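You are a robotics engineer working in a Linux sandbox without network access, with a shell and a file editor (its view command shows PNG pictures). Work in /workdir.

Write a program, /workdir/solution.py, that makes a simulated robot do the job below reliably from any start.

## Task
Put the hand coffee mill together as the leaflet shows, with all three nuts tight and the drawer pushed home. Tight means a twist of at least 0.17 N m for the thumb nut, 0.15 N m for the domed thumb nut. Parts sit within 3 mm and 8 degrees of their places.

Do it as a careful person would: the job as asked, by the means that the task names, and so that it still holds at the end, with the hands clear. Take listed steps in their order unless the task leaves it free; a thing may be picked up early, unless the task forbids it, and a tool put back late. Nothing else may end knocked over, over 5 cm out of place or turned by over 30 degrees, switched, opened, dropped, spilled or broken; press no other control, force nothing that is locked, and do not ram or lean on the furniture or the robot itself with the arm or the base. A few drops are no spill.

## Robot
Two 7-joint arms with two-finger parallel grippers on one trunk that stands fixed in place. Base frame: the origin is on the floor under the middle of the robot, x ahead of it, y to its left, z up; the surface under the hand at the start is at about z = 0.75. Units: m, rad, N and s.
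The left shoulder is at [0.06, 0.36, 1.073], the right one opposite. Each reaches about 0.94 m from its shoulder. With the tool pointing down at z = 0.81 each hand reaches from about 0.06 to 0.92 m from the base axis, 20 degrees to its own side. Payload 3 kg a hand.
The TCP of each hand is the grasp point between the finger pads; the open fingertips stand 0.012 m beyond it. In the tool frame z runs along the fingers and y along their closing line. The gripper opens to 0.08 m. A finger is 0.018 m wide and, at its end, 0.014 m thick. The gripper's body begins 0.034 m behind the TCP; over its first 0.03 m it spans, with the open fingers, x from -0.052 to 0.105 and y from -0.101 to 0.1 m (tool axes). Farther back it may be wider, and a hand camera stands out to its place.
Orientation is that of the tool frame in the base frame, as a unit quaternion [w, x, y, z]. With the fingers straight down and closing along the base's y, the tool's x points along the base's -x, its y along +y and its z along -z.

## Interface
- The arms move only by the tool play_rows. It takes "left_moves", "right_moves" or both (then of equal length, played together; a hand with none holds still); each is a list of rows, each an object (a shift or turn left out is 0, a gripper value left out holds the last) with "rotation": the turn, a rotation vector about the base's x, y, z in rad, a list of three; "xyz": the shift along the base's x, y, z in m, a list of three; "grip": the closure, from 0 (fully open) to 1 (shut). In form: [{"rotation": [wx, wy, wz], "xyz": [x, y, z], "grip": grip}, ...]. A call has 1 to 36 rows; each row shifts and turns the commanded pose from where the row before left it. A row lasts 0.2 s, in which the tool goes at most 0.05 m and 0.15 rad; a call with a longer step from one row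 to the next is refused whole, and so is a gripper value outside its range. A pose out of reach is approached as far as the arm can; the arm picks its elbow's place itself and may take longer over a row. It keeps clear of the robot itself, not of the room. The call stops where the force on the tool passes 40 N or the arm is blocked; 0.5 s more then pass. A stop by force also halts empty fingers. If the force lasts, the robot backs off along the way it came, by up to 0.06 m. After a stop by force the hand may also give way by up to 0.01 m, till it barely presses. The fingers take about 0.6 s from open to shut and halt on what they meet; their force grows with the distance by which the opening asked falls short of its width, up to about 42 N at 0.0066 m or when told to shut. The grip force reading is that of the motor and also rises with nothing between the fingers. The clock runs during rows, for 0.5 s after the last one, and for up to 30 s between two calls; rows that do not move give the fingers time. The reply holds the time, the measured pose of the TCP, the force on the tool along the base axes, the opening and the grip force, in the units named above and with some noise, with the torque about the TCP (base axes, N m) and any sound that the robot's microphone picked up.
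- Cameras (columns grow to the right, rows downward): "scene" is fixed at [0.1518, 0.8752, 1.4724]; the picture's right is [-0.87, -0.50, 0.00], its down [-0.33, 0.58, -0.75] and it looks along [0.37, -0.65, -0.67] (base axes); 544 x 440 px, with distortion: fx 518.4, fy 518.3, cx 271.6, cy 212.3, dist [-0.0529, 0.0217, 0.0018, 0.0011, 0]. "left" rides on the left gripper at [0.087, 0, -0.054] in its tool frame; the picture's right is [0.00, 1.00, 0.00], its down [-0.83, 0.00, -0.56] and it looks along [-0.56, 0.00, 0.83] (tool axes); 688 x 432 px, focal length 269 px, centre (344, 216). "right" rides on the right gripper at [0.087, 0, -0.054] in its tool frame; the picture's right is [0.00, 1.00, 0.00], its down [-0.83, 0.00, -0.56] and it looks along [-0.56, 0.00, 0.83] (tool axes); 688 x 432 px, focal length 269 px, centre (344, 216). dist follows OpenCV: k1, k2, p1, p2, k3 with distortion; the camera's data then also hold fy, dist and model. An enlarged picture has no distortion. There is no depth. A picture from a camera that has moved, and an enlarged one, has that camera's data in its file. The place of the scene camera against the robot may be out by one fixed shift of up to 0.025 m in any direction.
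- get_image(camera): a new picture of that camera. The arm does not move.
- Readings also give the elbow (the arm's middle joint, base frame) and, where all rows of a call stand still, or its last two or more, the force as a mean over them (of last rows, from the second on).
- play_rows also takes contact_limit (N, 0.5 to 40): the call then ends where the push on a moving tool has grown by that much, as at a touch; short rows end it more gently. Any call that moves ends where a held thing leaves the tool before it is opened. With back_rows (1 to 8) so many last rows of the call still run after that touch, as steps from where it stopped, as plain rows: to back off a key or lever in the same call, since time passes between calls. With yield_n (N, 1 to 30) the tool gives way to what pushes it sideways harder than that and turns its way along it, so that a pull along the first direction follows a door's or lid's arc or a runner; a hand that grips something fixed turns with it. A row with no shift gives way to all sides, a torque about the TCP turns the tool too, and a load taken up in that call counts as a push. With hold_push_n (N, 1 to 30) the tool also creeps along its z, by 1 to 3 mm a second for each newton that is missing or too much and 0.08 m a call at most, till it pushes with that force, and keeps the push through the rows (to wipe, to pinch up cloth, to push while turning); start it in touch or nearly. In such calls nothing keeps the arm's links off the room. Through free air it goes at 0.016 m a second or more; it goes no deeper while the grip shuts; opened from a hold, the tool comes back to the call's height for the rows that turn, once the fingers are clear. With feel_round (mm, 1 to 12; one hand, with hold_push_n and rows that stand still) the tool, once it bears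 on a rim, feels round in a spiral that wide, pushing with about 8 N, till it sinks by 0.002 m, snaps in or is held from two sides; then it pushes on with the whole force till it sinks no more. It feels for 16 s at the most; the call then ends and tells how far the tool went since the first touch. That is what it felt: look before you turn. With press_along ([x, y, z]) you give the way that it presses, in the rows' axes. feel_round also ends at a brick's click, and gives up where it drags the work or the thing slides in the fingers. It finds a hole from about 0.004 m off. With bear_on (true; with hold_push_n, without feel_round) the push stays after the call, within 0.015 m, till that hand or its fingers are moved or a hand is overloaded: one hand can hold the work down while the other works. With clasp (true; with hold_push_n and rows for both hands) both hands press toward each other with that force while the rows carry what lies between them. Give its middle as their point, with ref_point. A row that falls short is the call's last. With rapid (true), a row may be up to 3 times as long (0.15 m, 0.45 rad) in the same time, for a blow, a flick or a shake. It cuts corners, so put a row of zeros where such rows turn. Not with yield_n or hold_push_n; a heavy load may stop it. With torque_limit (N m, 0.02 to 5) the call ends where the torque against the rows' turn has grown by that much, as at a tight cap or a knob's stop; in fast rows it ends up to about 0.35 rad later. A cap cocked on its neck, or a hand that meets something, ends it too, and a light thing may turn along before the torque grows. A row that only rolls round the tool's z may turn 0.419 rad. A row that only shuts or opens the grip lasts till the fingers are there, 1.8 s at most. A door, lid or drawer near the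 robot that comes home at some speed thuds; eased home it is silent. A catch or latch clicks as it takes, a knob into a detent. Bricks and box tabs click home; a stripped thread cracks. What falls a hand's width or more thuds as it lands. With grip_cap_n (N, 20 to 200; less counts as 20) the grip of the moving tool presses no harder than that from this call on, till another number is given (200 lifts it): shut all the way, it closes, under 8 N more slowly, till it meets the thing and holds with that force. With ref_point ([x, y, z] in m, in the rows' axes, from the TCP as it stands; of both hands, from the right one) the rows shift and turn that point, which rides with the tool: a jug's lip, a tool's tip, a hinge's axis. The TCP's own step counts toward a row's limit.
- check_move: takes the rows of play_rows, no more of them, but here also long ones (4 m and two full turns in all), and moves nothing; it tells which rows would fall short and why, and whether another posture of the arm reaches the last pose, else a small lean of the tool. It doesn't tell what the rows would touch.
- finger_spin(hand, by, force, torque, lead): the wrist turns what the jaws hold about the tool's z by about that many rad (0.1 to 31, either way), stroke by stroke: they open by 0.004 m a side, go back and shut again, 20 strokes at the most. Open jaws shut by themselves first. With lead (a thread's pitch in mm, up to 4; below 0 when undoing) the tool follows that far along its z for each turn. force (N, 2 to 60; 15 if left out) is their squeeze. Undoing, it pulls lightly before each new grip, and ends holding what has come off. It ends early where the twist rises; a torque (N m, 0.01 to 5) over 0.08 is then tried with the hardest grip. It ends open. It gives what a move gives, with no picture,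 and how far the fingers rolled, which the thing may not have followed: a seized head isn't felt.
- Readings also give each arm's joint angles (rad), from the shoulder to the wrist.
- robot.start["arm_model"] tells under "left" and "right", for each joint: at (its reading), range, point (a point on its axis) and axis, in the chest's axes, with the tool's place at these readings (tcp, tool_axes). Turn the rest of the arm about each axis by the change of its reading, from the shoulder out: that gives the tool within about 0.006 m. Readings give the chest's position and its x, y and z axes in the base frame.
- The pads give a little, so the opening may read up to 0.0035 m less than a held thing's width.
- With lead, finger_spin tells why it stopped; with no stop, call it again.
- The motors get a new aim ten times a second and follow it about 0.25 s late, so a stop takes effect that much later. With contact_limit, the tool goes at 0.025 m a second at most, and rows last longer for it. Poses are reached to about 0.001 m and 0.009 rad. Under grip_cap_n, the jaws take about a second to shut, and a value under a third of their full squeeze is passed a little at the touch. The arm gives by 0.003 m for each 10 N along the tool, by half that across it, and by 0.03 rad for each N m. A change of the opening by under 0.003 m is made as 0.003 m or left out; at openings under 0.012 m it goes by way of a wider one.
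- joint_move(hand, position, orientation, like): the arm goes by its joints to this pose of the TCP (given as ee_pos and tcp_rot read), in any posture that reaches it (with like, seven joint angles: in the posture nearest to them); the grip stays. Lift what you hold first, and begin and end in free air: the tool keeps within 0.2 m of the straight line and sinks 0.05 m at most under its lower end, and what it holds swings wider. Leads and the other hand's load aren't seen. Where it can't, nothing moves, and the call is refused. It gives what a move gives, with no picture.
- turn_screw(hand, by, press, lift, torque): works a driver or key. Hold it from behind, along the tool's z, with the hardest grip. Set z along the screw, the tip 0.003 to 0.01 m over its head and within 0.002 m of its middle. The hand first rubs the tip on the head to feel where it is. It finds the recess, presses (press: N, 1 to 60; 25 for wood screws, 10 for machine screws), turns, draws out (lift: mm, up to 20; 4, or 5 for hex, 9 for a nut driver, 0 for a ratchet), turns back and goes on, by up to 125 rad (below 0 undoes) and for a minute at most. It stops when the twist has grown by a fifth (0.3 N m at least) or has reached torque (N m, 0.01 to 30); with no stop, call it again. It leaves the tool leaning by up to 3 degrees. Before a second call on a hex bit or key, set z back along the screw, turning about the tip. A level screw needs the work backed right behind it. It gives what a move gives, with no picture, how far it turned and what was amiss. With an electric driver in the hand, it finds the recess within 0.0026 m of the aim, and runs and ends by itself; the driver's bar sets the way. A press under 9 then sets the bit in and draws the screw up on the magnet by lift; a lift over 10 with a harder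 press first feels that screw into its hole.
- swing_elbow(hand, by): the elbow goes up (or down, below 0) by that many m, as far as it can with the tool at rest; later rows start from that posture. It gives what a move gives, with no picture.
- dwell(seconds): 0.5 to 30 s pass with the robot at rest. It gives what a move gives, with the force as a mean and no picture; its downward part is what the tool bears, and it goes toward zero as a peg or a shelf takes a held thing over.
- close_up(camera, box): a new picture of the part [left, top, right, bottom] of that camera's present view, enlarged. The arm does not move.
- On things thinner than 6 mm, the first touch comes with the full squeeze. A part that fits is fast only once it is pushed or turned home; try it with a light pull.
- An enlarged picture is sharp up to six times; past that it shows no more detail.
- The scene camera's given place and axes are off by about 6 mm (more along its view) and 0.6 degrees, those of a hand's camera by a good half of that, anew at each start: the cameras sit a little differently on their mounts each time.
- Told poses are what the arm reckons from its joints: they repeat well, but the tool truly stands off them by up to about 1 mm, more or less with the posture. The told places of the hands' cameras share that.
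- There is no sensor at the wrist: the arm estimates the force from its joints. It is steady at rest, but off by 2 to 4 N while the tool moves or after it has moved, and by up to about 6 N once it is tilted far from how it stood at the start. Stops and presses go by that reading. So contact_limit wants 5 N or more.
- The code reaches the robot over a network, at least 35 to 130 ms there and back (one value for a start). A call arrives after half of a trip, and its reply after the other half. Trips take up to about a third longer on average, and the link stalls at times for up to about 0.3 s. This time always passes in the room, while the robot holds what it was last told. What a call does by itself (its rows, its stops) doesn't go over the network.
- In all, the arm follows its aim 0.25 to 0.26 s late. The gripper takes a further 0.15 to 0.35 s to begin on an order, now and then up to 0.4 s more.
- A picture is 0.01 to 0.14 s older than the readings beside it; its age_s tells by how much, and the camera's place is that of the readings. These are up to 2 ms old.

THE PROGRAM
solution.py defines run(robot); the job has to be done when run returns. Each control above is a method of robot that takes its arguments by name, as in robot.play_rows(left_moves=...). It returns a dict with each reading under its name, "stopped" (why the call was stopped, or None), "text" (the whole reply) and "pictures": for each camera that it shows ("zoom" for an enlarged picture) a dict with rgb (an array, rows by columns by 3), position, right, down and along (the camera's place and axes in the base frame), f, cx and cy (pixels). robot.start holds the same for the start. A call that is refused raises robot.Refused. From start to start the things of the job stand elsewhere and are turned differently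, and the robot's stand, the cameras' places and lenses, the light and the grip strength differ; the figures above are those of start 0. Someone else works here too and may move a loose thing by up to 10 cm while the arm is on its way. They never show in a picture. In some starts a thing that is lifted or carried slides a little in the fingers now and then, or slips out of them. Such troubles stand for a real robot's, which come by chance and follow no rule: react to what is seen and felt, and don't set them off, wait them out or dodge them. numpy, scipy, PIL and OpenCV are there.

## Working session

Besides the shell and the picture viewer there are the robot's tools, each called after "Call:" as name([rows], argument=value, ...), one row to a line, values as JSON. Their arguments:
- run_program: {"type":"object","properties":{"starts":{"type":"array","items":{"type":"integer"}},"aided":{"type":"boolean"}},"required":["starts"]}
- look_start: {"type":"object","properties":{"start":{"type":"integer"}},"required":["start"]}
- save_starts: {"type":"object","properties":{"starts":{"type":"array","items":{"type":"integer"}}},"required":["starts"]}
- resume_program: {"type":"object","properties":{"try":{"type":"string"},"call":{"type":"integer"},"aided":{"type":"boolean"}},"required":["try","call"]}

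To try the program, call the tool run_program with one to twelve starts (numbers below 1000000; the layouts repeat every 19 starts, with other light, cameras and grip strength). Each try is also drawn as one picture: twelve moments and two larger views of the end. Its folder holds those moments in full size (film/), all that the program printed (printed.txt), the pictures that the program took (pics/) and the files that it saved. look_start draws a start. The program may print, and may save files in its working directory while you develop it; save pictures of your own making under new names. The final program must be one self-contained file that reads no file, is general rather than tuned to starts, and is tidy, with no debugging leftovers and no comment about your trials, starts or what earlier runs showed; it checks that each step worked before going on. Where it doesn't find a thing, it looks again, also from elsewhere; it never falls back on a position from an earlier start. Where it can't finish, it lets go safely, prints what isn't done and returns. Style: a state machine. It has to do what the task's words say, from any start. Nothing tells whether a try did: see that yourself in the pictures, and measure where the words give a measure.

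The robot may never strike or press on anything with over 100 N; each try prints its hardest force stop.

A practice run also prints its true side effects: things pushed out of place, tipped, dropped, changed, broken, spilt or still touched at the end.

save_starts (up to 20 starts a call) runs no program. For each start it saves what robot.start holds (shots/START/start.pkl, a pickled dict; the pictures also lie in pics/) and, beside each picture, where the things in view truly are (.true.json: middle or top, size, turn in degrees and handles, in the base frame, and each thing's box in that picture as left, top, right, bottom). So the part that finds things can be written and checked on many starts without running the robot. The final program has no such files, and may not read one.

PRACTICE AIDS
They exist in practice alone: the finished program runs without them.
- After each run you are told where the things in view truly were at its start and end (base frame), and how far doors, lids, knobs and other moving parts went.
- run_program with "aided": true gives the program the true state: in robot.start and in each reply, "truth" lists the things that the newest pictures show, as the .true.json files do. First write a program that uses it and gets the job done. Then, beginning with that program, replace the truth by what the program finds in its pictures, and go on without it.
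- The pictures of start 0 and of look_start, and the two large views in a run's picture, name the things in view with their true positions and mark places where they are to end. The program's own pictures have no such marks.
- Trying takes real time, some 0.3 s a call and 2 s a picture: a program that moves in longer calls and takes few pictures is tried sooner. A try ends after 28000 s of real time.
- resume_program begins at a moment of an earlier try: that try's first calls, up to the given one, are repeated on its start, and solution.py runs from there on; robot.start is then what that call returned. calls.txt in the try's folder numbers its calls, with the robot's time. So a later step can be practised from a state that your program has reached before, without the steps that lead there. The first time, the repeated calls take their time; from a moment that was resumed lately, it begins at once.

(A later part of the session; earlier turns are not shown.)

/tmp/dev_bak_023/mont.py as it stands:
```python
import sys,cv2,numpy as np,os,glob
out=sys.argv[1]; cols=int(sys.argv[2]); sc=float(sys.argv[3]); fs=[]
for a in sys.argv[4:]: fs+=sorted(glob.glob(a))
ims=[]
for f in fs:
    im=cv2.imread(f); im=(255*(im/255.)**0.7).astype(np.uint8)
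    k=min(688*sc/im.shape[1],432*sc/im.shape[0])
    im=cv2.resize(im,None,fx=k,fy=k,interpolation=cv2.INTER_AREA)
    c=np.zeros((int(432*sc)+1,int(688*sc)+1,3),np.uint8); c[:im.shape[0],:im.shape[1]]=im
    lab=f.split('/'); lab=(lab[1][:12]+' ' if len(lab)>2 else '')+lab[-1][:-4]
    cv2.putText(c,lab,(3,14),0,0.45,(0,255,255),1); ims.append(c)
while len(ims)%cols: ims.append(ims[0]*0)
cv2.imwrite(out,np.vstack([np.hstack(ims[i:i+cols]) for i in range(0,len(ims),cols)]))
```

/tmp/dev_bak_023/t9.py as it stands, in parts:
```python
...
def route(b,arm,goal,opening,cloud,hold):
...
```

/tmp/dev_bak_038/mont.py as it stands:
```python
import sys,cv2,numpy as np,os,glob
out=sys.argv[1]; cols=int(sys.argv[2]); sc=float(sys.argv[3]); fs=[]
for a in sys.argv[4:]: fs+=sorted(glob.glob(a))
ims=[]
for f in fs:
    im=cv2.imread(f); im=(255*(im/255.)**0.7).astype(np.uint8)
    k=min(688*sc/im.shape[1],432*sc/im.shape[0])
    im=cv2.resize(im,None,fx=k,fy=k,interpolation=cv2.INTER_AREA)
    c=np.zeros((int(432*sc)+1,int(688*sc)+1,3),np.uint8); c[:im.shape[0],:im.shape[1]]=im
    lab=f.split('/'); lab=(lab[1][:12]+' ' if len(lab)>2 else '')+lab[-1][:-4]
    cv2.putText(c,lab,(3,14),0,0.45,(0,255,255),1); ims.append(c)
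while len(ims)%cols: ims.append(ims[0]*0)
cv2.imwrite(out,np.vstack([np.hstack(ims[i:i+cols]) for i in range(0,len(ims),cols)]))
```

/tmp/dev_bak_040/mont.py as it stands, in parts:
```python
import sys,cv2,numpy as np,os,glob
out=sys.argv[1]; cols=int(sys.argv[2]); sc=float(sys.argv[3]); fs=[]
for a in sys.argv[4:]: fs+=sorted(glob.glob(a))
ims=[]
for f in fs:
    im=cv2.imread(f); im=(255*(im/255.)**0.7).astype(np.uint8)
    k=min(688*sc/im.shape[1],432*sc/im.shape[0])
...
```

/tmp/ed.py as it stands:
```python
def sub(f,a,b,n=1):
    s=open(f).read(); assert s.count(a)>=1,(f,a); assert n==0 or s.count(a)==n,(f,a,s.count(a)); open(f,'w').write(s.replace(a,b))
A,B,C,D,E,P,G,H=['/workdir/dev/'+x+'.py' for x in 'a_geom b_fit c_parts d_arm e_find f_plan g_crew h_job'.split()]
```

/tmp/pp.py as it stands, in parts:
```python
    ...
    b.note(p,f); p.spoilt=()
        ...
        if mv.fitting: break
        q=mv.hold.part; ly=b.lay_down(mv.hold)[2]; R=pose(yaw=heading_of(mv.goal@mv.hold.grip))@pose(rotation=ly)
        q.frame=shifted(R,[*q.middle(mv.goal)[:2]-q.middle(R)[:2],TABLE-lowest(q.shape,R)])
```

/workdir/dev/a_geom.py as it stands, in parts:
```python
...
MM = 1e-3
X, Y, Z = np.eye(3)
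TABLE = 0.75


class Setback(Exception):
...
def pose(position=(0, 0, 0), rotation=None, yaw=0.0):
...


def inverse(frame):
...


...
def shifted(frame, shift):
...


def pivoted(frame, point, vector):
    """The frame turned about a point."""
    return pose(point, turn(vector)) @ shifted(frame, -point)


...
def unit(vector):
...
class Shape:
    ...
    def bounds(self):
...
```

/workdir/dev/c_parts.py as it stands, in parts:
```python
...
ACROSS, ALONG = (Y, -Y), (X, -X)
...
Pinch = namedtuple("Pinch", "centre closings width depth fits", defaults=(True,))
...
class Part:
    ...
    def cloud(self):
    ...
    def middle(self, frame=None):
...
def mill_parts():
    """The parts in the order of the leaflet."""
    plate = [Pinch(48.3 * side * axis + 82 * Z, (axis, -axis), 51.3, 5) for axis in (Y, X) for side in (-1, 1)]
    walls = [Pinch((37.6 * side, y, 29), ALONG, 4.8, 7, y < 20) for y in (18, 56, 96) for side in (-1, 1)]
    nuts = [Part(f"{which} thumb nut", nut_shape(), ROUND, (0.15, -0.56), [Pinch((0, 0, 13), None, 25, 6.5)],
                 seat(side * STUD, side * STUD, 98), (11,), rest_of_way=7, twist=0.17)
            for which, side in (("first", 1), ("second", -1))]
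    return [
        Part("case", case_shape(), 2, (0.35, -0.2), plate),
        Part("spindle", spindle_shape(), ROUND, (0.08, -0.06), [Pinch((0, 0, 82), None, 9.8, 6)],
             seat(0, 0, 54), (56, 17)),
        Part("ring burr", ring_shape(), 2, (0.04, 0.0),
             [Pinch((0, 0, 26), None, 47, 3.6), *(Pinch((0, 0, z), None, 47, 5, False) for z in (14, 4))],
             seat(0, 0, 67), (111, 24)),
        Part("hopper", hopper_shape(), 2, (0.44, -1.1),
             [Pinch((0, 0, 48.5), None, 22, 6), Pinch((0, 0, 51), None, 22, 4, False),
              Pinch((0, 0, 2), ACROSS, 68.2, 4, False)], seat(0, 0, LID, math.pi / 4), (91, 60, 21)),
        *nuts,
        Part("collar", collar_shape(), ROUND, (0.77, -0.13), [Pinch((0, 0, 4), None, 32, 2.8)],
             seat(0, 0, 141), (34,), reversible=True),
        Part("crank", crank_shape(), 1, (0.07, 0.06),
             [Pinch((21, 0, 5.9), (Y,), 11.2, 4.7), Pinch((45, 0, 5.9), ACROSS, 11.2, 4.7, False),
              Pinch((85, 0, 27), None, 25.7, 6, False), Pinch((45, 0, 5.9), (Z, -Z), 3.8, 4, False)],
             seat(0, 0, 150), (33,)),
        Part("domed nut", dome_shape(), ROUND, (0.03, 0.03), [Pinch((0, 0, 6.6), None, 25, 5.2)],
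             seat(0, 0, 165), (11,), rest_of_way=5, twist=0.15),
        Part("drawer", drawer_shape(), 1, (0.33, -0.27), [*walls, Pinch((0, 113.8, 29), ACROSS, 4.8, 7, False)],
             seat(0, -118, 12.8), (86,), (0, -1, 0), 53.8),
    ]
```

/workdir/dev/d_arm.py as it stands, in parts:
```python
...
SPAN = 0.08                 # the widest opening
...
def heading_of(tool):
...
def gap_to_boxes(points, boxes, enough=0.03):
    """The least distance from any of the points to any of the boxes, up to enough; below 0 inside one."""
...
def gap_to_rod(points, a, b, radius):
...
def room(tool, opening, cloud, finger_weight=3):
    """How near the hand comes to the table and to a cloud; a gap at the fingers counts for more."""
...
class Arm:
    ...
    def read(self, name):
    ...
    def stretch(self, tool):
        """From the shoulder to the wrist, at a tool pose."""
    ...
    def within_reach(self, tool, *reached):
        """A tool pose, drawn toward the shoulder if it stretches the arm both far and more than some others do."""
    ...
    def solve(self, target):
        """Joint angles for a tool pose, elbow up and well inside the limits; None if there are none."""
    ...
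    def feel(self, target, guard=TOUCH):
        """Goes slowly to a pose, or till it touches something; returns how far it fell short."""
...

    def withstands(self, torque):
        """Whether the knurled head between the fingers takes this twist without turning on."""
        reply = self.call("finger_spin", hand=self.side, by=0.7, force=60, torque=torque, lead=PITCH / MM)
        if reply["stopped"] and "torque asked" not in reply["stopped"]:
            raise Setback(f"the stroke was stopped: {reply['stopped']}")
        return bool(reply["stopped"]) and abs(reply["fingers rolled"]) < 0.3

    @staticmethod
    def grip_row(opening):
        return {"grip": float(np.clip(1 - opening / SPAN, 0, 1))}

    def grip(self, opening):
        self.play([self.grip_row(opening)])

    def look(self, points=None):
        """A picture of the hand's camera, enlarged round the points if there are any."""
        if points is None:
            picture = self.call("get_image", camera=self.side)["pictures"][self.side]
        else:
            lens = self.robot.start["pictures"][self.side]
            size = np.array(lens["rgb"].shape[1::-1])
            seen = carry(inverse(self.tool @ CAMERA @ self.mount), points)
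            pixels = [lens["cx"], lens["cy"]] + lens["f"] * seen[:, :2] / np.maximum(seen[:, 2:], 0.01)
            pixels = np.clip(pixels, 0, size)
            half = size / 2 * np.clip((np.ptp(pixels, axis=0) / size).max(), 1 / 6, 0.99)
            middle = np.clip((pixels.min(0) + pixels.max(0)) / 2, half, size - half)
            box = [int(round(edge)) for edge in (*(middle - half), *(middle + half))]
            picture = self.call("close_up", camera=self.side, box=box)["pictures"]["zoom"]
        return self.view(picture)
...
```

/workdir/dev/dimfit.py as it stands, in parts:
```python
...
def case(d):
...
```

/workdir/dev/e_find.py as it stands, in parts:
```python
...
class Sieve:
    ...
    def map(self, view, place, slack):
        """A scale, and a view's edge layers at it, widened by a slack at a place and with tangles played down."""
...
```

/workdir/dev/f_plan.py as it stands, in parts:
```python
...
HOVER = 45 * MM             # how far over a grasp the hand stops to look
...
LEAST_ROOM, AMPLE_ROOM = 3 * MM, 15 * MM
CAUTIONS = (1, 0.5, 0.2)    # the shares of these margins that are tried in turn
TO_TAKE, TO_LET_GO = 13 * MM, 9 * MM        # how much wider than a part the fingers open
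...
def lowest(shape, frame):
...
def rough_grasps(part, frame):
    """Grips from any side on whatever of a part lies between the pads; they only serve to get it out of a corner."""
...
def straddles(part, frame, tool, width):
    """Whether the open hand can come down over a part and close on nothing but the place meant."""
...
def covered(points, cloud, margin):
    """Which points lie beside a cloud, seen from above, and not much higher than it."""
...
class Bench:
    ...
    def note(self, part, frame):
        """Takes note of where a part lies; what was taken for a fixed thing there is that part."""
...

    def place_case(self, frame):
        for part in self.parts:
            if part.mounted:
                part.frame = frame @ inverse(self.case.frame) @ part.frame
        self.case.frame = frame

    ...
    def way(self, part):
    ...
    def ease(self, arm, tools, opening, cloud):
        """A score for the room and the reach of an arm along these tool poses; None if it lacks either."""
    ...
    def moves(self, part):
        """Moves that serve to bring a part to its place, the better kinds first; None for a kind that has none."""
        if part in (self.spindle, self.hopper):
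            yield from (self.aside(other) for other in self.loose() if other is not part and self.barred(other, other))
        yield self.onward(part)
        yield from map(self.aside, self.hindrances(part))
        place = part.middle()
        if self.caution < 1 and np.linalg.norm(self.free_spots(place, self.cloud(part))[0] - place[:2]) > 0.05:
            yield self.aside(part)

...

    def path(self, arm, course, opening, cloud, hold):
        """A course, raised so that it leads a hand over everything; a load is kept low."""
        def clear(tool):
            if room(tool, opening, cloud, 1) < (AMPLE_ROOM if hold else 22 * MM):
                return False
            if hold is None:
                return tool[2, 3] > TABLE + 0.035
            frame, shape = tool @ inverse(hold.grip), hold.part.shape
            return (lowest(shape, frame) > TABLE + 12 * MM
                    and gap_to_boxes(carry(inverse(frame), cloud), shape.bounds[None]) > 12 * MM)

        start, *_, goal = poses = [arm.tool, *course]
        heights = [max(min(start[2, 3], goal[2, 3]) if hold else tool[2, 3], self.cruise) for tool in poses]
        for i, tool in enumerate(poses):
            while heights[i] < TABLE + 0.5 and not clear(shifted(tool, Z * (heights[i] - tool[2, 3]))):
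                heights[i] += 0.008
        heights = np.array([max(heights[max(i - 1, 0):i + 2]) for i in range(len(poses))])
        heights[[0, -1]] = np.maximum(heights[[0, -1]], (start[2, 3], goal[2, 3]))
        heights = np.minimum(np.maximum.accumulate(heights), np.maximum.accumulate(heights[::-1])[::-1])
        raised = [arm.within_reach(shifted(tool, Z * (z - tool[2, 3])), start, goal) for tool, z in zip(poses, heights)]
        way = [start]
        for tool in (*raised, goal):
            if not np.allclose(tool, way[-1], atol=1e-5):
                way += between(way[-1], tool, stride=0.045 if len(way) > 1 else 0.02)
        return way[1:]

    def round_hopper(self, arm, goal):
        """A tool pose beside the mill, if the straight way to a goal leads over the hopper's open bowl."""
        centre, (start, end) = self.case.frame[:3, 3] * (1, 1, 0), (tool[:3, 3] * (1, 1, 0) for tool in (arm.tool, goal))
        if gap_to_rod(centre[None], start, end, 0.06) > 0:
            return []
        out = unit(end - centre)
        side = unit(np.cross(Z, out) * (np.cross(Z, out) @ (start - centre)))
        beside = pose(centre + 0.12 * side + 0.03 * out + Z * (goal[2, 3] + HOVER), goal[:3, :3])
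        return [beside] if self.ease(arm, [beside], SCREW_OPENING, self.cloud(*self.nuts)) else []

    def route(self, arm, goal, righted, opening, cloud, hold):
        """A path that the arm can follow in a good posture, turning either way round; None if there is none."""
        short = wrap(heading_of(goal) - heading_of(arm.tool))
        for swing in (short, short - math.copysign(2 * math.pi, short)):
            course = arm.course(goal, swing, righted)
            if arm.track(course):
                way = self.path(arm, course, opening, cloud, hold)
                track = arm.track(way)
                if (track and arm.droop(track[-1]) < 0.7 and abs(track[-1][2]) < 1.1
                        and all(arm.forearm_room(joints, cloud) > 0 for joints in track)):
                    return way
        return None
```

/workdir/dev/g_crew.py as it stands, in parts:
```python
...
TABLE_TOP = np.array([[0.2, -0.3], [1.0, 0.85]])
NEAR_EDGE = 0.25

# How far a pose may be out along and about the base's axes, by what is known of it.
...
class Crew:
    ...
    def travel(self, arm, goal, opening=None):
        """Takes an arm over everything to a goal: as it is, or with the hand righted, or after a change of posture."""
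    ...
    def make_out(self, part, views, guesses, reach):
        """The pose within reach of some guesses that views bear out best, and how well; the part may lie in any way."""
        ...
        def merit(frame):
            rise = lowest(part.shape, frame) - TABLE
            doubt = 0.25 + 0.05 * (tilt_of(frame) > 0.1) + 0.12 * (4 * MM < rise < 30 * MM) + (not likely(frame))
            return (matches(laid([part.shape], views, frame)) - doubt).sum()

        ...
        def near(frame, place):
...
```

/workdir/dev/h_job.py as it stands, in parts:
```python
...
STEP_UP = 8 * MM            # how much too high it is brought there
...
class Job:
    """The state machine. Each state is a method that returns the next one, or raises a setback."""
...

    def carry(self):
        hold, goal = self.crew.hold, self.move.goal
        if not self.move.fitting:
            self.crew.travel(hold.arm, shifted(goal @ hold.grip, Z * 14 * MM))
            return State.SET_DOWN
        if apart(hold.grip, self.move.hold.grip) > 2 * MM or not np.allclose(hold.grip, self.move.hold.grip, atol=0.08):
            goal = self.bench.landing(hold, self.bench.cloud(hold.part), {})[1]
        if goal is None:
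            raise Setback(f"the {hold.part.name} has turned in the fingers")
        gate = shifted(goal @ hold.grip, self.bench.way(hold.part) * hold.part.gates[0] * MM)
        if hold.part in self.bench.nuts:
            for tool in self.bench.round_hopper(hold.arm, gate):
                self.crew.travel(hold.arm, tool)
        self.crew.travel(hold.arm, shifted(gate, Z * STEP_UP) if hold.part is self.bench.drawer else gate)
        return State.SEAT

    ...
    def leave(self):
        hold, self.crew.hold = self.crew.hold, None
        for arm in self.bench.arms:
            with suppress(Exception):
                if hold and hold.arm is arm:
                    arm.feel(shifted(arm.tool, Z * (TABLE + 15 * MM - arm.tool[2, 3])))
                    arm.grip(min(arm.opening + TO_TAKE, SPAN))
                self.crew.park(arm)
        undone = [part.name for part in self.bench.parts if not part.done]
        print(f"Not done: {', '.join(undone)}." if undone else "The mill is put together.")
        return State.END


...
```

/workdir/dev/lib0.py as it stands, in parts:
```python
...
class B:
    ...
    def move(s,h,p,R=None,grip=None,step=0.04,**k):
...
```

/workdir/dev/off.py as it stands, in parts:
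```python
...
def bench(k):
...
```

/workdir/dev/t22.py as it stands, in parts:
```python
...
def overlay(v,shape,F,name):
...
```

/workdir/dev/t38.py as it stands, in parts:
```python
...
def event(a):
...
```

View /tmp/m.png

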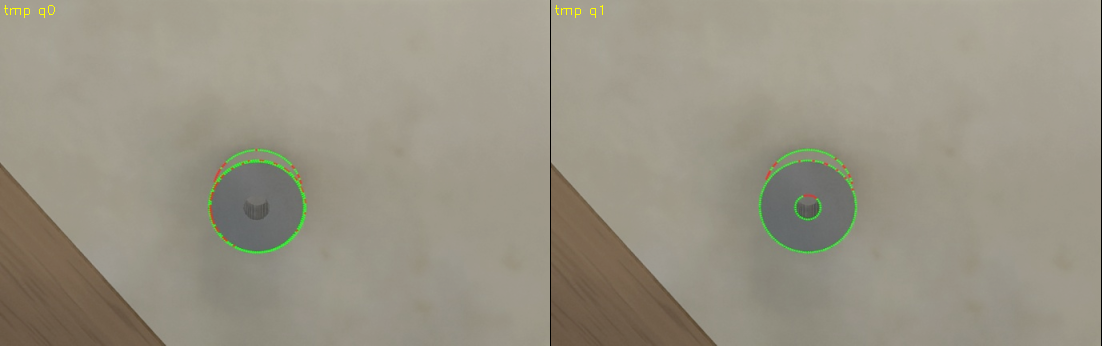

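```bash
cd /workdir && sed -i 's/+ 0.12 \* (4 \* MM < rise < 30 \* MM)/+ 0.2 * (4 * MM < rise < 30 * MM)/' dev/g_crew.py && sed -i 's/R=pose(yaw=heading_of/Q=pose(yaw=heading_of/; s/q.frame=shifted(R,.*/q.frame=shifted(Q,[*q.middle(mv.goal)[:2]-q.middle(Q)[:2],TABLE-lowest(q.shape,Q)])/' /tmp/pp.py && (OMP_NUM_THREADS=1 python3 /tmp/pp.py > /tmp/o0.txt 2>&1 & OMP_NUM_THREADS=1 python3 -c "
exec(open('/workdir/dev/off.py').read())
for i,p in enumerate(mill_parts()):
    if i in (1,2,3,7,8,9): print(i,p.name,[np.round(r.up,2).tolist() for r in p.rests])"; OMP_NUM_THREADS=1 timeout 550 python3 dev/t23.py 9:1 9:2 9:3 9:4 > /tmp/o1.txt 2>&1; wait); cat /tmp/o0.txt /tmp/o1.txt
```

```text
1 spindle [[0.0, 0.0, 1.0], [0.99, 0.0, -0.13], [0.0, -0.0, -1.0]]
2 ring burr [[0.0, 0.0, 1.0], [-0.0, -0.0, -1.0], [-0.42, 0.91, -0.0], [-0.42, -0.91, -0.0], [-0.09, -1.0, -0.0], [0.8, -0.37, 0.48], [0.8, 0.37, 0.48], [0.86, -0.0, 0.51], [0.7, -0.49, -0.52], [0.7, 0.49, -0.52]]
3 hopper [[0.0, 0.0, 1.0], [0.0, 0.0, -1.0], [0.22, -0.34, -0.91], [0.22, 0.34, -0.91], [-0.4, -0.07, -0.91], [-0.24, -0.95, 0.18], [0.24, -0.95, 0.18], [0.48, -0.75, -0.46], [0.48, 0.75, -0.46]]
7 crank [[0.0, 0.0, 1.0], [-0.06, -0.93, 0.36], [-0.06, 0.93, 0.36], [0.03, -1.0, -0.0], [0.03, 1.0, 0.0], [0.29, -0.0, -0.96], [0.22, -0.66, -0.71], [0.22, 0.66, -0.71]]
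8 domed nut [[0.0, 0.0, 1.0], [-0.07, -0.02, -1.0], [-0.54, 0.84, -0.0]]
9 drawer [[0.0, 0.0, 1.0], [-0.0, -0.05, -1.0], [1.0, -0.04, -0.0], [-1.0, -0.04, 0.0], [-0.0, -1.0, 0.0], [0.45, 0.89, 0.0], [-0.45, 0.89, 0.0]]
040s201:433 domed nut 0.68 [404.7 444.3 770.7] yaw -179.0 tilt 179.51
    l domed  h-2.9>2.4 lean -0.45 to [393.0 446.7 774.5] yaw 66.5 tilt 95.63 1 5s
    l domed  h-0.8>-2.5 lean 0.55 fit 1 1s
040s202:156 hopper 0.68 [589.4 368.8 800.1] yaw 125.5 tilt 32.40
    l hopper h-1.1>-0.4 lean 0.00 fit 1 0s
040s204:465 drawer 0.60 [536.0 385.2 763.4] yaw -133.5 tilt 54.12
    l drawer h-0.8>-0.8 lean -0.30 to [427.0 490.2 750.4] yaw -132.8 tilt 0.57 1 1s
    l drawer h-0.7>-0.8 lean -0.30 fit 1 0s
039s99:179 spindle 0.63 [651.4 401.4 751.8] yaw -109.8 tilt 39.69
    l spindl h1.9>-2.3 lean 0.30 fit 1 3s
040s200:82 spindle 0.49 [521.1 317.5 855.7] yaw 52.4 tilt 101.35
    r spindl h0.3>0.3 lean -0.00 to [436.7 -66.0 767.6] yaw 74.2 tilt 95.05 0.5 11s
    l spindl h-2.9>-2.9 lean 0.80 fit 1 1s
038s99:200 first thumb nut 0.70 [808.6 134.3 754.7] yaw -22.2 tilt 48.92
   none; shove False
drawer [-0.   -0.05 -1.  ] | FAIL shove > shove > shove > shove > shove 149s || FAIL shove > shove > shove > shove > shove 121s || FAIL shove > shove > shove > shove > shove 95s
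drawer [ 1.   -0.04 -0.  ] | FAIL shove > shove > shove > shove > shove 48s || FAIL shove > shove > shove > shove > shove 26s || FAIL shove > shove > shove > shove > shove 58s
```

```bash
cd /workdir && cat > /tmp/pq.py <<'E'
exec(open('/workdir/dev/t38.py').read())
c,b,p,g,V,l=event('038s99:200'); f,m=c.make_out(p,V,[pose(g)],.04); b.note(p,f); p.spoilt=()
print(f[:3,2],p.middle()); cloud=b.cloud(p); near=cloud[np.linalg.norm(cloud[:,:2]-p.middle()[:2],axis=1)<.05]
for x in np.arange(.76,.86,.012): s=near[np.abs(near[:,0]-x)<.006]; print('%.3f'%x,len(s),(s[:,2].max(initial=.75)-.75).round(3),end=' | ')
b.caution=.2; n=Counter()
for arm in b.arms:
  for cost,grip,w in rough_grasps(p,p.frame):
    t=p.frame@grip; k='straddle' if not straddles(p,p.frame,t,w) else 'room' if room(t,min(w+TO_TAKE,SPAN),cloud)<.0006 else 'reach' if arm.solve(t) is None or arm.solve(shifted(t,Z*HOVER)) is None else 'ease' if b.ease(arm,[t,shifted(t,Z*HOVER)],w+TO_TAKE,cloud) is None else 'ok'
    n[arm.side,k]+=1
    if k in('reach','ok') and arm is b.left: print(k,'h%.1f l%.2f'%(heading_of(t),math.atan2(t[2,0],-t[2,2])),'%.3f'%np.linalg.norm(arm.stretch(t)),end='; ')
print(n)
fs=[]
for k,v in enumerate(V): fs.append('/tmp/q%d.jpg'%k); overlay(v,p.shape,f,fs[-1])
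import os; os.system('python3 dev/mont.py /tmp/m.png 2 0.7 '+' '.join(fs))
E
OMP_NUM_THREADS=1 python3 /tmp/pq.py
```

```text
[ 0.14228944 -0.74028784  0.65705984] [0.80988385 0.12761932 0.76063096]
0.760 0 0.0 | 0.772 0 0.0 | 0.784 0 0.0 | 0.796 0 0.0 | 0.808 4 0.024 | 0.820 28 0.037 | 0.832 39 0.043 | 0.844 24 0.055 | 0.856 24 0.076 | Counter({('left', 'room'): 144, ('right', 'room'): 144})
```

View /tmp/m.png

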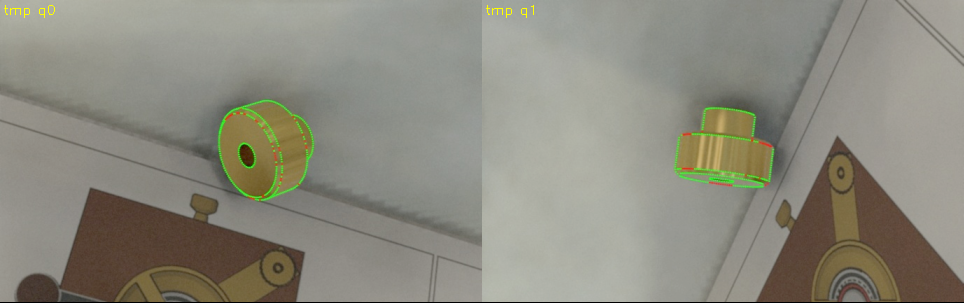

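```bash
cd /workdir && cat > /tmp/e6.py <<'E'
exec(open('/tmp/ed.py').read())
sub(C,'''[*walls, Pinch((0, 113.8, 29), ACROSS, 4.8, 7, False)],''','''
             [*walls, Pinch((0, 113.8, 29), ACROSS, 4.8, 7, False), Pinch((0, -21.6, 21), ALONG, 17.4, 6, False)],''')
sub(C,"(0.33, -0.27), \n","(0.33, -0.27),\n")
sub(P,'''    def place_case(self, frame):''','''    def clear_round(self, part):
        """Forgets the low fixed things that seem to hem a part in: the skyline is coarse, and fingers feel their way."""
        self.fixed = self.fixed[~covered(self.fixed, part.cloud, 35 * MM) | (self.fixed[:, 2] > TABLE + 0.045)]

    def place_case(self, frame):''')
sub(P,'''        if part in (self.spindle, self.hopper):
            yield from''','''        if self.caution == CAUTIONS[-1]:
            self.clear_round(part)
        if part in (self.spindle, self.hopper):
            yield from''')
s=open(P).read()
i=s.index('    def path(self'); j=s.index('        start, *_, goal = poses')
s=s[:i]+'''    @staticmethod
    def passable(tool, opening, cloud, hold):
        """Whether a hand and its load, if any, keep well clear of the table and of a cloud."""
        if room(tool, opening, cloud, 1) < (AMPLE_ROOM if hold else 22 * MM):
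            return False
        if hold is None:
            return tool[2, 3] > TABLE + 0.035
        frame, shape = tool @ inverse(hold.grip), hold.part.shape
        return (lowest(shape, frame) > TABLE + 12 * MM
                and gap_to_boxes(carry(inverse(frame), cloud), shape.bounds[None]) > 12 * MM)

    def path(self, arm, course, opening, cloud, hold):
        """A course, raised so that it leads a hand over everything; a load is kept low."""
'''+s[j:]
i=s.index('    def round_hopper(self'); j=s.index('    def route(self')
s=s[:i]+'''    def detours(self, hold, goal):
        """Tool poses beside the mill, if the straight way to a goal off its axis would lead a load over it."""
        centre, cloud = self.case.frame[:3, 3] * (1, 1, 0), self.cloud(hold.part)
        start, end = (hold.part.middle(tool @ inverse(hold.grip)) * (1, 1, 0) - centre for tool in (hold.arm.tool, goal))
        radius = min(np.linalg.norm(start), np.linalg.norm(end), 0.17) - 0.02
        if radius > 0.03 and gap_to_rod(np.zeros((1, 3)), start, end, radius) < 0:
            side = unit(unit(start) + unit(end))
            for out, rise in product(side * (radius + [[0.06], [0.09]]) * [[[1]], [[-1]]], (0, 0.03, 0.06)):
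                pass

'''+s[j:]
open(P,'w').write(s)
sub(P,'''            for out, rise in product(side * (radius + [[0.06], [0.09]]) * [[[1]], [[-1]]], (0, 0.03, 0.06)):
                pass
''','''            for way, out, rise in product((side, -side), (0.06, 0.09), (0.01, 0.04)):
                beside = shifted(goal, way * (radius + out) - end + Z * rise)
                if (beside[0, 3] > NEAR_EDGE + 0.1 and self.passable(beside, hold.width, cloud, hold)
                        and self.ease(hold.arm, [beside], hold.width, cloud)):
                    yield beside
''')
sub(P,'''            while heights[i] < TABLE + 0.5 and not clear(shifted(tool, Z * (heights[i] - tool[2, 3]))):
''','''            while heights[i] < TABLE + 0.5 and not self.passable(at_height(tool, heights[i]), opening, cloud, hold):
''')
sub(P,"arm.within_reach(shifted(tool, Z * (z - tool[2, 3])), start, goal)","arm.within_reach(at_height(tool, z), start, goal)")
sub(A,'''def pivoted(''','''def at_height(frame, z):
    return shifted(frame, Z * (z - frame[2, 3]))


def pivoted(''')
sub(G,"\nNEAR_EDGE = 0.25","")
sub(A,"TABLE = 0.75\n","TABLE = 0.75\nNEAR_EDGE = 0.25            # the table begins beyond this x\n")
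sub(H,'''    def carry(self):
        hold, goal = self.crew.hold, self.move.goal
        if not self.move.fitting:
            self.crew.travel(hold.arm, shifted(goal @ hold.grip, Z * 14 * MM))
''','''    def bring(self, tool):
        """Takes the load to a tool pose, round the mill rather than over it."""
        hold = self.crew.hold
        for beside in islice(self.bench.detours(hold, tool), 1):
            with suppress(NoWay):
                self.crew.travel(hold.arm, beside)
        self.crew.travel(hold.arm, tool)

    def carry(self):
        hold, goal = self.crew.hold, self.move.goal
        if not self.move.fitting:
            self.bring(shifted(goal @ hold.grip, Z * 14 * MM))
''')
sub(H,'''        if hold.part in self.bench.nuts:
            for tool in self.bench.round_hopper(hold.arm, gate):
                self.crew.travel(hold.arm, tool)
        self.crew.travel(hold.arm, shifted(gate, Z * STEP_UP) if hold.part is self.bench.drawer else gate)
''','''        self.bring(shifted(gate, Z * STEP_UP) if hold.part is self.bench.drawer else gate)
''')
sub(H,"arm.feel(shifted(arm.tool, Z * (TABLE + 15 * MM - arm.tool[2, 3])))","arm.feel(at_height(arm.tool, TABLE + 15 * MM))")
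E
python3 /tmp/e6.py; sed -i "s/for a in ('040s201:433'.*/for a in ('038s99:200',):/" /tmp/pp.py; cat dev/t9.py; cat dev/mock.py | head -90
```

```text
__name__='x'; exec(open('/workdir/dev/mock.py').read())
SETBACKS_A_STEP=1
_s=Arm.swing_to
def sw(a,t):
    import sys
    if sys._getframe(2).f_locals.get('hold'): print('  JM with load',sys._getframe(2).f_locals['hold'].part.name,a.side)
    _s(a,t)
Arm.swing_to=sw
_p=Job.plan
def plan(j):
    r=_p(j)
    if r is State.GRASP and not j.move.fitting: print('   ',j.step.name,':',j.move.hold.arm.side,j.move.hold.part.name,fmt(j.move.hold.part.frame)[:-10],'->',fmt(j.move.goal)[:-10])
    return r
Job.plan=plan
for k in map(int,sys.argv[1:]):
    try: dry(k)
    except AssertionError as e: print('ASSERT',k,e)

exec(open('/workdir/dev/off.py').read())
import traceback
class Mock:
    class Refused(Exception): pass
    def __init__(s,k):
        s.start=pickle.load(open(f'/workdir/shots/{k}/start.pkl','rb')); s.r={k:v for k,v in s.start.items() if k!='pictures'}; s.t=0; s.n=0; s.block=0; s.pics=0; s.jm=0; s.se=0
        s.A={n:Arm(s,n) for n in('left','right')}; s.q={n:a.joints for n,a in s.A.items()}; s.o={n:.08 for n in s.A}; s.watch=None
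    def reply(s,**k):
        s.n+=1
        for n,a in s.A.items():
            T=a.links(s.q[n])[0]; x,y,z,w=Rotation.from_matrix(T[:3,:3]).as_quat()
            s.r.update({n+'_ee_pos':T[:3,3],n+'_tcp_rot':[w,x,y,z],n+'_joint angles':s.q[n],n+'_opening':s.o[n]})
        return dict(s.r,stopped=None,**k)
    def play_rows(s,left_moves=None,right_moves=None,contact_limit=None,**kw):
        n='left' if left_moves else 'right'; rows=left_moves or right_moves; a=s.A[n]; T=a.links(s.q[n])[0]; assert 0<len(rows)<=36
        for r in rows:
            d,w=np.array(r.get('xyz',[0,0,0.])),np.array(r.get('rotation',[0,0,0.]))
            if np.linalg.norm(d)>.05 or np.linalg.norm(w)>(.419 if np.linalg.norm(np.cross(w,T[:3,2]))<.02 else .15): raise s.Refused('row too long %s %s'%(d,w))
            T=nudged(T,np.r_[d,w]); s.t+=.2
            for _ in range(4): s.q[n]=np.clip(a._approach(T,s.q[n])[0],*a.limits.T)
            if 'grip' in r:
                o=.08*(1-r['grip']); s.t+=.6
                if o>s.block: s.block=0
                s.o[n]=max(o,s.block)
            if s.watch: s.watch(n,a.links(s.q[n])[0],s.q[n])
        s.t+=.6; return s.reply()
    def joint_move(s,hand,position,orientation,like):
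        s.jm+=1; s.t+=2; q0=s.q[hand]; s.q[hand]=np.array(like)
        for u in np.linspace(0,1,12):
            q=q0+(s.q[hand]-q0)*u
            if s.watch: s.watch(hand,s.A[hand].links(q)[0],q)
        return s.reply()
    def swing_elbow(s,hand,by):
        a=s.A[hand]; T=a.links(s.q[hand])[0]; s.se+=1; s.t+=1.2
        for _ in range(60):
            q=s.q[hand]; t,pv,ax=a.links(q); J=np.vstack([np.cross(ax,t[:3,3]-pv).T,.3*ax.T]); n=np.linalg.svd(J)[2][-1]
            c=[a._approach(T,a._approach(T,q+d*n)[0])[0] for d in(-.06,0,.06)]; c=[x for x in c if a.slack(x)>0] or [q]; s.q[hand]=min(c,key=a.droop)
        return s.reply()
def dry(k,verbose=False):
    B=bench(k); m=Mock(k); j=Job(m); b=j.bench; c=j.crew; near={}
    b.fixed=B.fixed
    for p,q in zip(b.parts,B.parts):
        p.frame,p.known=q.frame,q.known
        if not p.known: p.frame,p.known=pose((.36,.1+.06*b.parts.index(p),TABLE)),True
    def look(arm,points=None): m.pics+=1; return 1
    Arm.look=look; c.screened=lambda v:v
    def cal(arm,views,*a): arm.calibrated=True; assert len(views)>1; near['views '+arm.side]=len(views)
    c.calibrate=cal; c.orient_case=lambda v:0
    def survey(): c.tour((0*X,-.07*X,.07*Y)); cal(b.left,c.circle_case(b.left))
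    c.survey=survey
    c.sight=lambda arm,*a,**k:bool(c.look(arm)); c.sight_case=c.sight_crank=lambda arm:c.look(arm); c.sight_square=lambda arm:bool(c.look(arm))
    g=j.grasp
    def grasp():
        og=Arm.grip
        def gr(a,o):
            if o==0: m.block=j.move.hold.width
            og(a,o)
        Arm.grip=gr
        try: return g()
        finally: Arm.grip=og
    j.grasp=grasp
    def rd(nut,h,sw):
        a=b.left; t=j.over_nut(nut,h)[0]; a.go(t); q=a.joints; a.play(a.stroke_rows(sw,.025,SCREW_OPENING)); assert np.abs(a.joints-q).max()<.05,'stroke hits a limit'; nut.frame=shifted(nut.frame,-Z*nut.rest_of_way*MM); m.t+=nut.rest_of_way*6.28/sw*4.7
    j.run_down=rd
    def watch(n,T,q):
        a=m.A[n]; o='right' if n=='left' else 'left'; O=m.A[o]; oc=O.cloud(O.links(m.q[o])[0],m.q[o],m.o[o])
        own=j.move.hold.part if j.move else None
        for tag,cl in(('things',b.cloud(own,j.step)),('arm',oc)):
            d=min(room(T,m.o[n],cl,1) if tag=='things' else gap_to_boxes(carry(inverse(T),cl),HULL),a.forearm_room(q,cl))
            if d<(.001 if tag=='things' else .015): key=(tag,j.step.name,S[0],n); (verbose and print('NEAR',key,round(d*1000),fmt(T),round(a.forearm_room(q,cl)*1000))); near[key]=min(near.get(key,99),round(d*1000))
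    m.watch=watch; S=['']
    for st in State:
        if st is not State.END:
            def w(f=getattr(j,st.name.lower()),nm=st.name):
                S[0]=nm
                if verbose: print('%5.0f'%m.t,nm,j.step.name,m.q['left'].round(1))
                try: return f()
                except Setback as e:
                    print('   in',nm,[x.name for x in traceback.extract_tb(e.__traceback__)][1:],fmt(b.left.tool),m.q['left'].round(1)); raise
            setattr(j,st.name.lower(),w)
    t0=time.time(); j.run(); print('== %d: %.0f s, %d calls, %d pics, %d jm, %d se, cpu %.0f'%(k,m.t,m.n,m.pics,m.jm,m.se,time.time()-t0),near,flush=True); return j,m
if __name__=='__main__':
    SETBACKS_A_STEP=2
    for k in map(int,sys.argv[1:]): dry(k,len(sys.argv)==2)
```

```bash
cd /workdir && cat >> /tmp/t9x.py <<'E'
E
python3 - <<'E'
s=open('/workdir/dev/t9.py').read()
s=s.replace("for k in map(int,sys.argv[1:]):","""_b=Job.bring
def bring(j,tool):
    h=j.crew.hold; d=list(islice(j.bench.detours(h,tool),1)); zs=[]; m=h.arm.robot; w=m.watch
    def watch(n,T,q): w(n,T,q); zs.append(lowest(h.part.shape,T@inverse(h.grip))-TABLE)
    m.watch=watch
    try: _b(j,tool)
    finally: m.watch=w
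    if h.part.name=='drawer' or (d and h.part not in j.bench.nuts): print('    carry',h.part.name,'detour' if d else 'straight','top %.0f'%(max(zs)/MM))
Job.bring=bring
for k in map(int,sys.argv[1:]):""")
open('/workdir/dev/t9.py','w').write(s)
E
export OMP_NUM_THREADS=1; python3 /tmp/pp.py; (python3 dev/t9.py 0 1 2 3 4 5 6 7 8 9 > /tmp/o0.txt 2>&1 & python3 dev/t9.py 10 11 12 13 14 15 16 17 18 > /tmp/o1.txt 2>&1; wait); cat /tmp/o0.txt /tmp/o1.txt | grep -v "mill is put\| : " | cut -c1-170
```

```text
038s99:200 first thumb nut 0.70 [808.6 134.3 754.7] yaw -22.2 tilt 48.92
    l first  h0.0>0.0 lean -0.30 to [598.8 526.7 755.0] yaw -22.1 tilt 48.82 0.2 26s
    l first  h-1.3>-2.1 lean -0.00 fit 1 0s
    carry domed nut detour top 132
    carry ring burr detour top 54
    carry drawer straight top 21
== 0: 816 s, 199 calls, 135 pics, 0 jm, 8 se, cpu 40 {'views left': 4, ('things', 'domed nut', 'TIGHTEN', 'left'): 0, 'views right': 4}
    carry drawer detour top 101
== 1: 760 s, 165 calls, 111 pics, 0 jm, 4 se, cpu 31 {'views left': 4, ('things', 'ring burr', 'SEAT', 'left'): 1, ('things', 'domed nut', 'TIGHTEN', 'left'): 0}
    carry drawer straight top 54
    carry drawer detour top 101
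== 2: 848 s, 176 calls, 115 pics, 2 jm, 5 se, cpu 24 {'views left': 4, ('things', 'ring burr', 'SEAT', 'left'): 1, ('things', 'domed nut', 'TIGHTEN', 'left'): 0, 'views r
    carry drawer straight top 21
== 3: 826 s, 177 calls, 130 pics, 1 jm, 5 se, cpu 57 {'views left': 4, ('things', 'ring burr', 'SEAT', 'left'): 1, ('things', 'domed nut', 'TIGHTEN', 'left'): 0, 'views r
    carry drawer straight top 21
== 4: 786 s, 174 calls, 127 pics, 0 jm, 5 se, cpu 43 {'views left': 4, ('things', 'ring burr', 'SEAT', 'left'): 1, ('things', 'domed nut', 'TIGHTEN', 'left'): 0, 'views r
    carry drawer detour top 205
== 5: 797 s, 176 calls, 118 pics, 1 jm, 2 se, cpu 39 {'views left': 4, ('things', 'ring burr', 'SEAT', 'left'): 1, ('things', 'domed nut', 'TIGHTEN', 'left'): 0}
    carry drawer straight top 14
    carry drawer detour top 164
== 6: 799 s, 184 calls, 118 pics, 1 jm, 9 se, cpu 44 {'views left': 4, ('things', 'ring burr', 'SEAT', 'left'): 1, ('things', 'domed nut', 'TIGHTEN', 'left'): 0}
    carry drawer straight top 44
== 7: 881 s, 197 calls, 138 pics, 1 jm, 5 se, cpu 136 {'views left': 4, ('things', 'ring burr', 'SEAT', 'left'): 1, ('things', 'domed nut', 'TIGHTEN', 'left'): 0, 'views 
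    carry drawer straight top 17
    carry drawer straight top 204
== 8: 843 s, 189 calls, 122 pics, 0 jm, 5 se, cpu 51 {'views left': 4, ('things', 'ring burr', 'SEAT', 'left'): 1, ('things', 'domed nut', 'TIGHTEN', 'left'): 0}
    carry drawer detour top 101
== 9: 843 s, 165 calls, 111 pics, 0 jm, 3 se, cpu 47 {'views left': 4, ('things', 'ring burr', 'SEAT', 'left'): 1, ('things', 'domed nut', 'TIGHTEN', 'left'): 0}
    carry drawer straight top 44
== 10: 801 s, 174 calls, 127 pics, 0 jm, 6 se, cpu 27 {'views left': 4, ('things', 'ring burr', 'SEAT', 'left'): 1, ('things', 'domed nut', 'TIGHTEN', 'left'): 0, 'views 
    carry drawer straight top 100
== 11: 800 s, 168 calls, 129 pics, 0 jm, 8 se, cpu 22 {'views left': 4, ('things', 'ring burr', 'SEAT', 'left'): 1, ('arm', 'domed nut', 'TIGHTEN', 'left'): 12, ('things'
    carry drawer straight top 21
== 12: 807 s, 187 calls, 131 pics, 0 jm, 8 se, cpu 49 {'views left': 4, ('things', 'ring burr', 'SEAT', 'left'): 1, ('things', 'domed nut', 'TIGHTEN', 'left'): 0, 'views 
    carry drawer straight top 21
== 13: 886 s, 176 calls, 130 pics, 0 jm, 7 se, cpu 38 {'views left': 4, ('things', 'ring burr', 'SEAT', 'left'): 1, 'views right': 4, ('things', 'domed nut', 'TIGHTEN', '
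    carry drawer straight top 28
== 14: 791 s, 171 calls, 123 pics, 1 jm, 4 se, cpu 49 {'views left': 4, ('things', 'ring burr', 'SEAT', 'left'): 1, ('things', 'domed nut', 'TIGHTEN', 'left'): 0}
    carry drawer straight top 17
    carry drawer detour top 141
== 15: 809 s, 194 calls, 134 pics, 3 jm, 6 se, cpu 42 {'views left': 4, ('things', 'ring burr', 'SEAT', 'left'): 1, ('things', 'domed nut', 'TIGHTEN', 'left'): 0, 'views 
    carry drawer straight top 68
== 16: 801 s, 185 calls, 131 pics, 1 jm, 5 se, cpu 51 {'views left': 4, ('things', 'ring burr', 'SEAT', 'left'): 1, ('things', 'domed nut', 'TIGHTEN', 'left'): 0, 'views 
    carry drawer straight top 21
== 17: 830 s, 175 calls, 130 pics, 1 jm, 3 se, cpu 45 {'views left': 4, ('things', 'ring burr', 'SEAT', 'left'): 1, ('things', 'domed nut', 'TIGHTEN', 'left'): 0, 'views 
    carry drawer straight top 17
    carry drawer detour top 101
== 18: 858 s, 197 calls, 126 pics, 0 jm, 8 se, cpu 61 {'views left': 4, ('things', 'ring burr', 'SEAT', 'left'): 1, 'views right': 4, ('things', 'domed nut', 'TIGHTEN', '
```

```bash
cd /workdir && ls dev | head -100 && cat dev/build.sh && wc dev/[a-h]_*.py dev/z_*.py
```

```text
a_geom.py
b_fit.py
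build.sh
c_parts.py
d_arm.py
dim2.py
dim3.py
dimfit.py
e_find.py
f_plan.py
g_crew.py
h_job.py
lay.py
lg.sh
lib0.py
mock.py
mont.py
mosaic.py
mount0.npy
off.py
rect.py
res.sh
st.py
sv.py
t1.py
t10.py
t11.py
t12.py
t13.py
t14.py
t15.py
t16.py
t17.py
t18.py
t19.py
t2.py
t20.py
t21.py
t22.py
t23.py
t24.py
t25.py
t26.py
t27.py
t28.py
t29.py
t3.py
t30.py
t31.py
t32.py
t33.py
t34.py
t35.py
t36.py
t37.py
t38.py
t39.py
t4.py
t40.py
t5.py
t6.py
t7.py
t8.py
t9.py
tv.py
x1.py
x2.py
x3.py
x4.py
x5.py
z_debug.py
z_drop.py
z_res.py
z_x1.py
#!/bin/sh
cd /workdir/dev && cat a_geom.py b_fit.py e_find.py c_parts.py d_arm.py f_plan.py g_crew.py h_job.py $1 > ../solution.py && python3 -m py_compile ../solution.py && rm -rf ../__pycache__
   245   1292  10116 dev/a_geom.py
   197   1184  10087 dev/b_fit.py
   193   1272   9089 dev/c_parts.py
   362   2084  17226 dev/d_arm.py
   247   1850  14442 dev/e_find.py
   590   4401  33853 dev/f_plan.py
   476   3145  25405 dev/g_crew.py
   441   2274  20823 dev/h_job.py
   110    429   6895 dev/z_debug.py
    19     82   1116 dev/z_drop.py
    14     51    740 dev/z_res.py
    12     23    353 dev/z_x1.py
  2906  18087 150145 total
```

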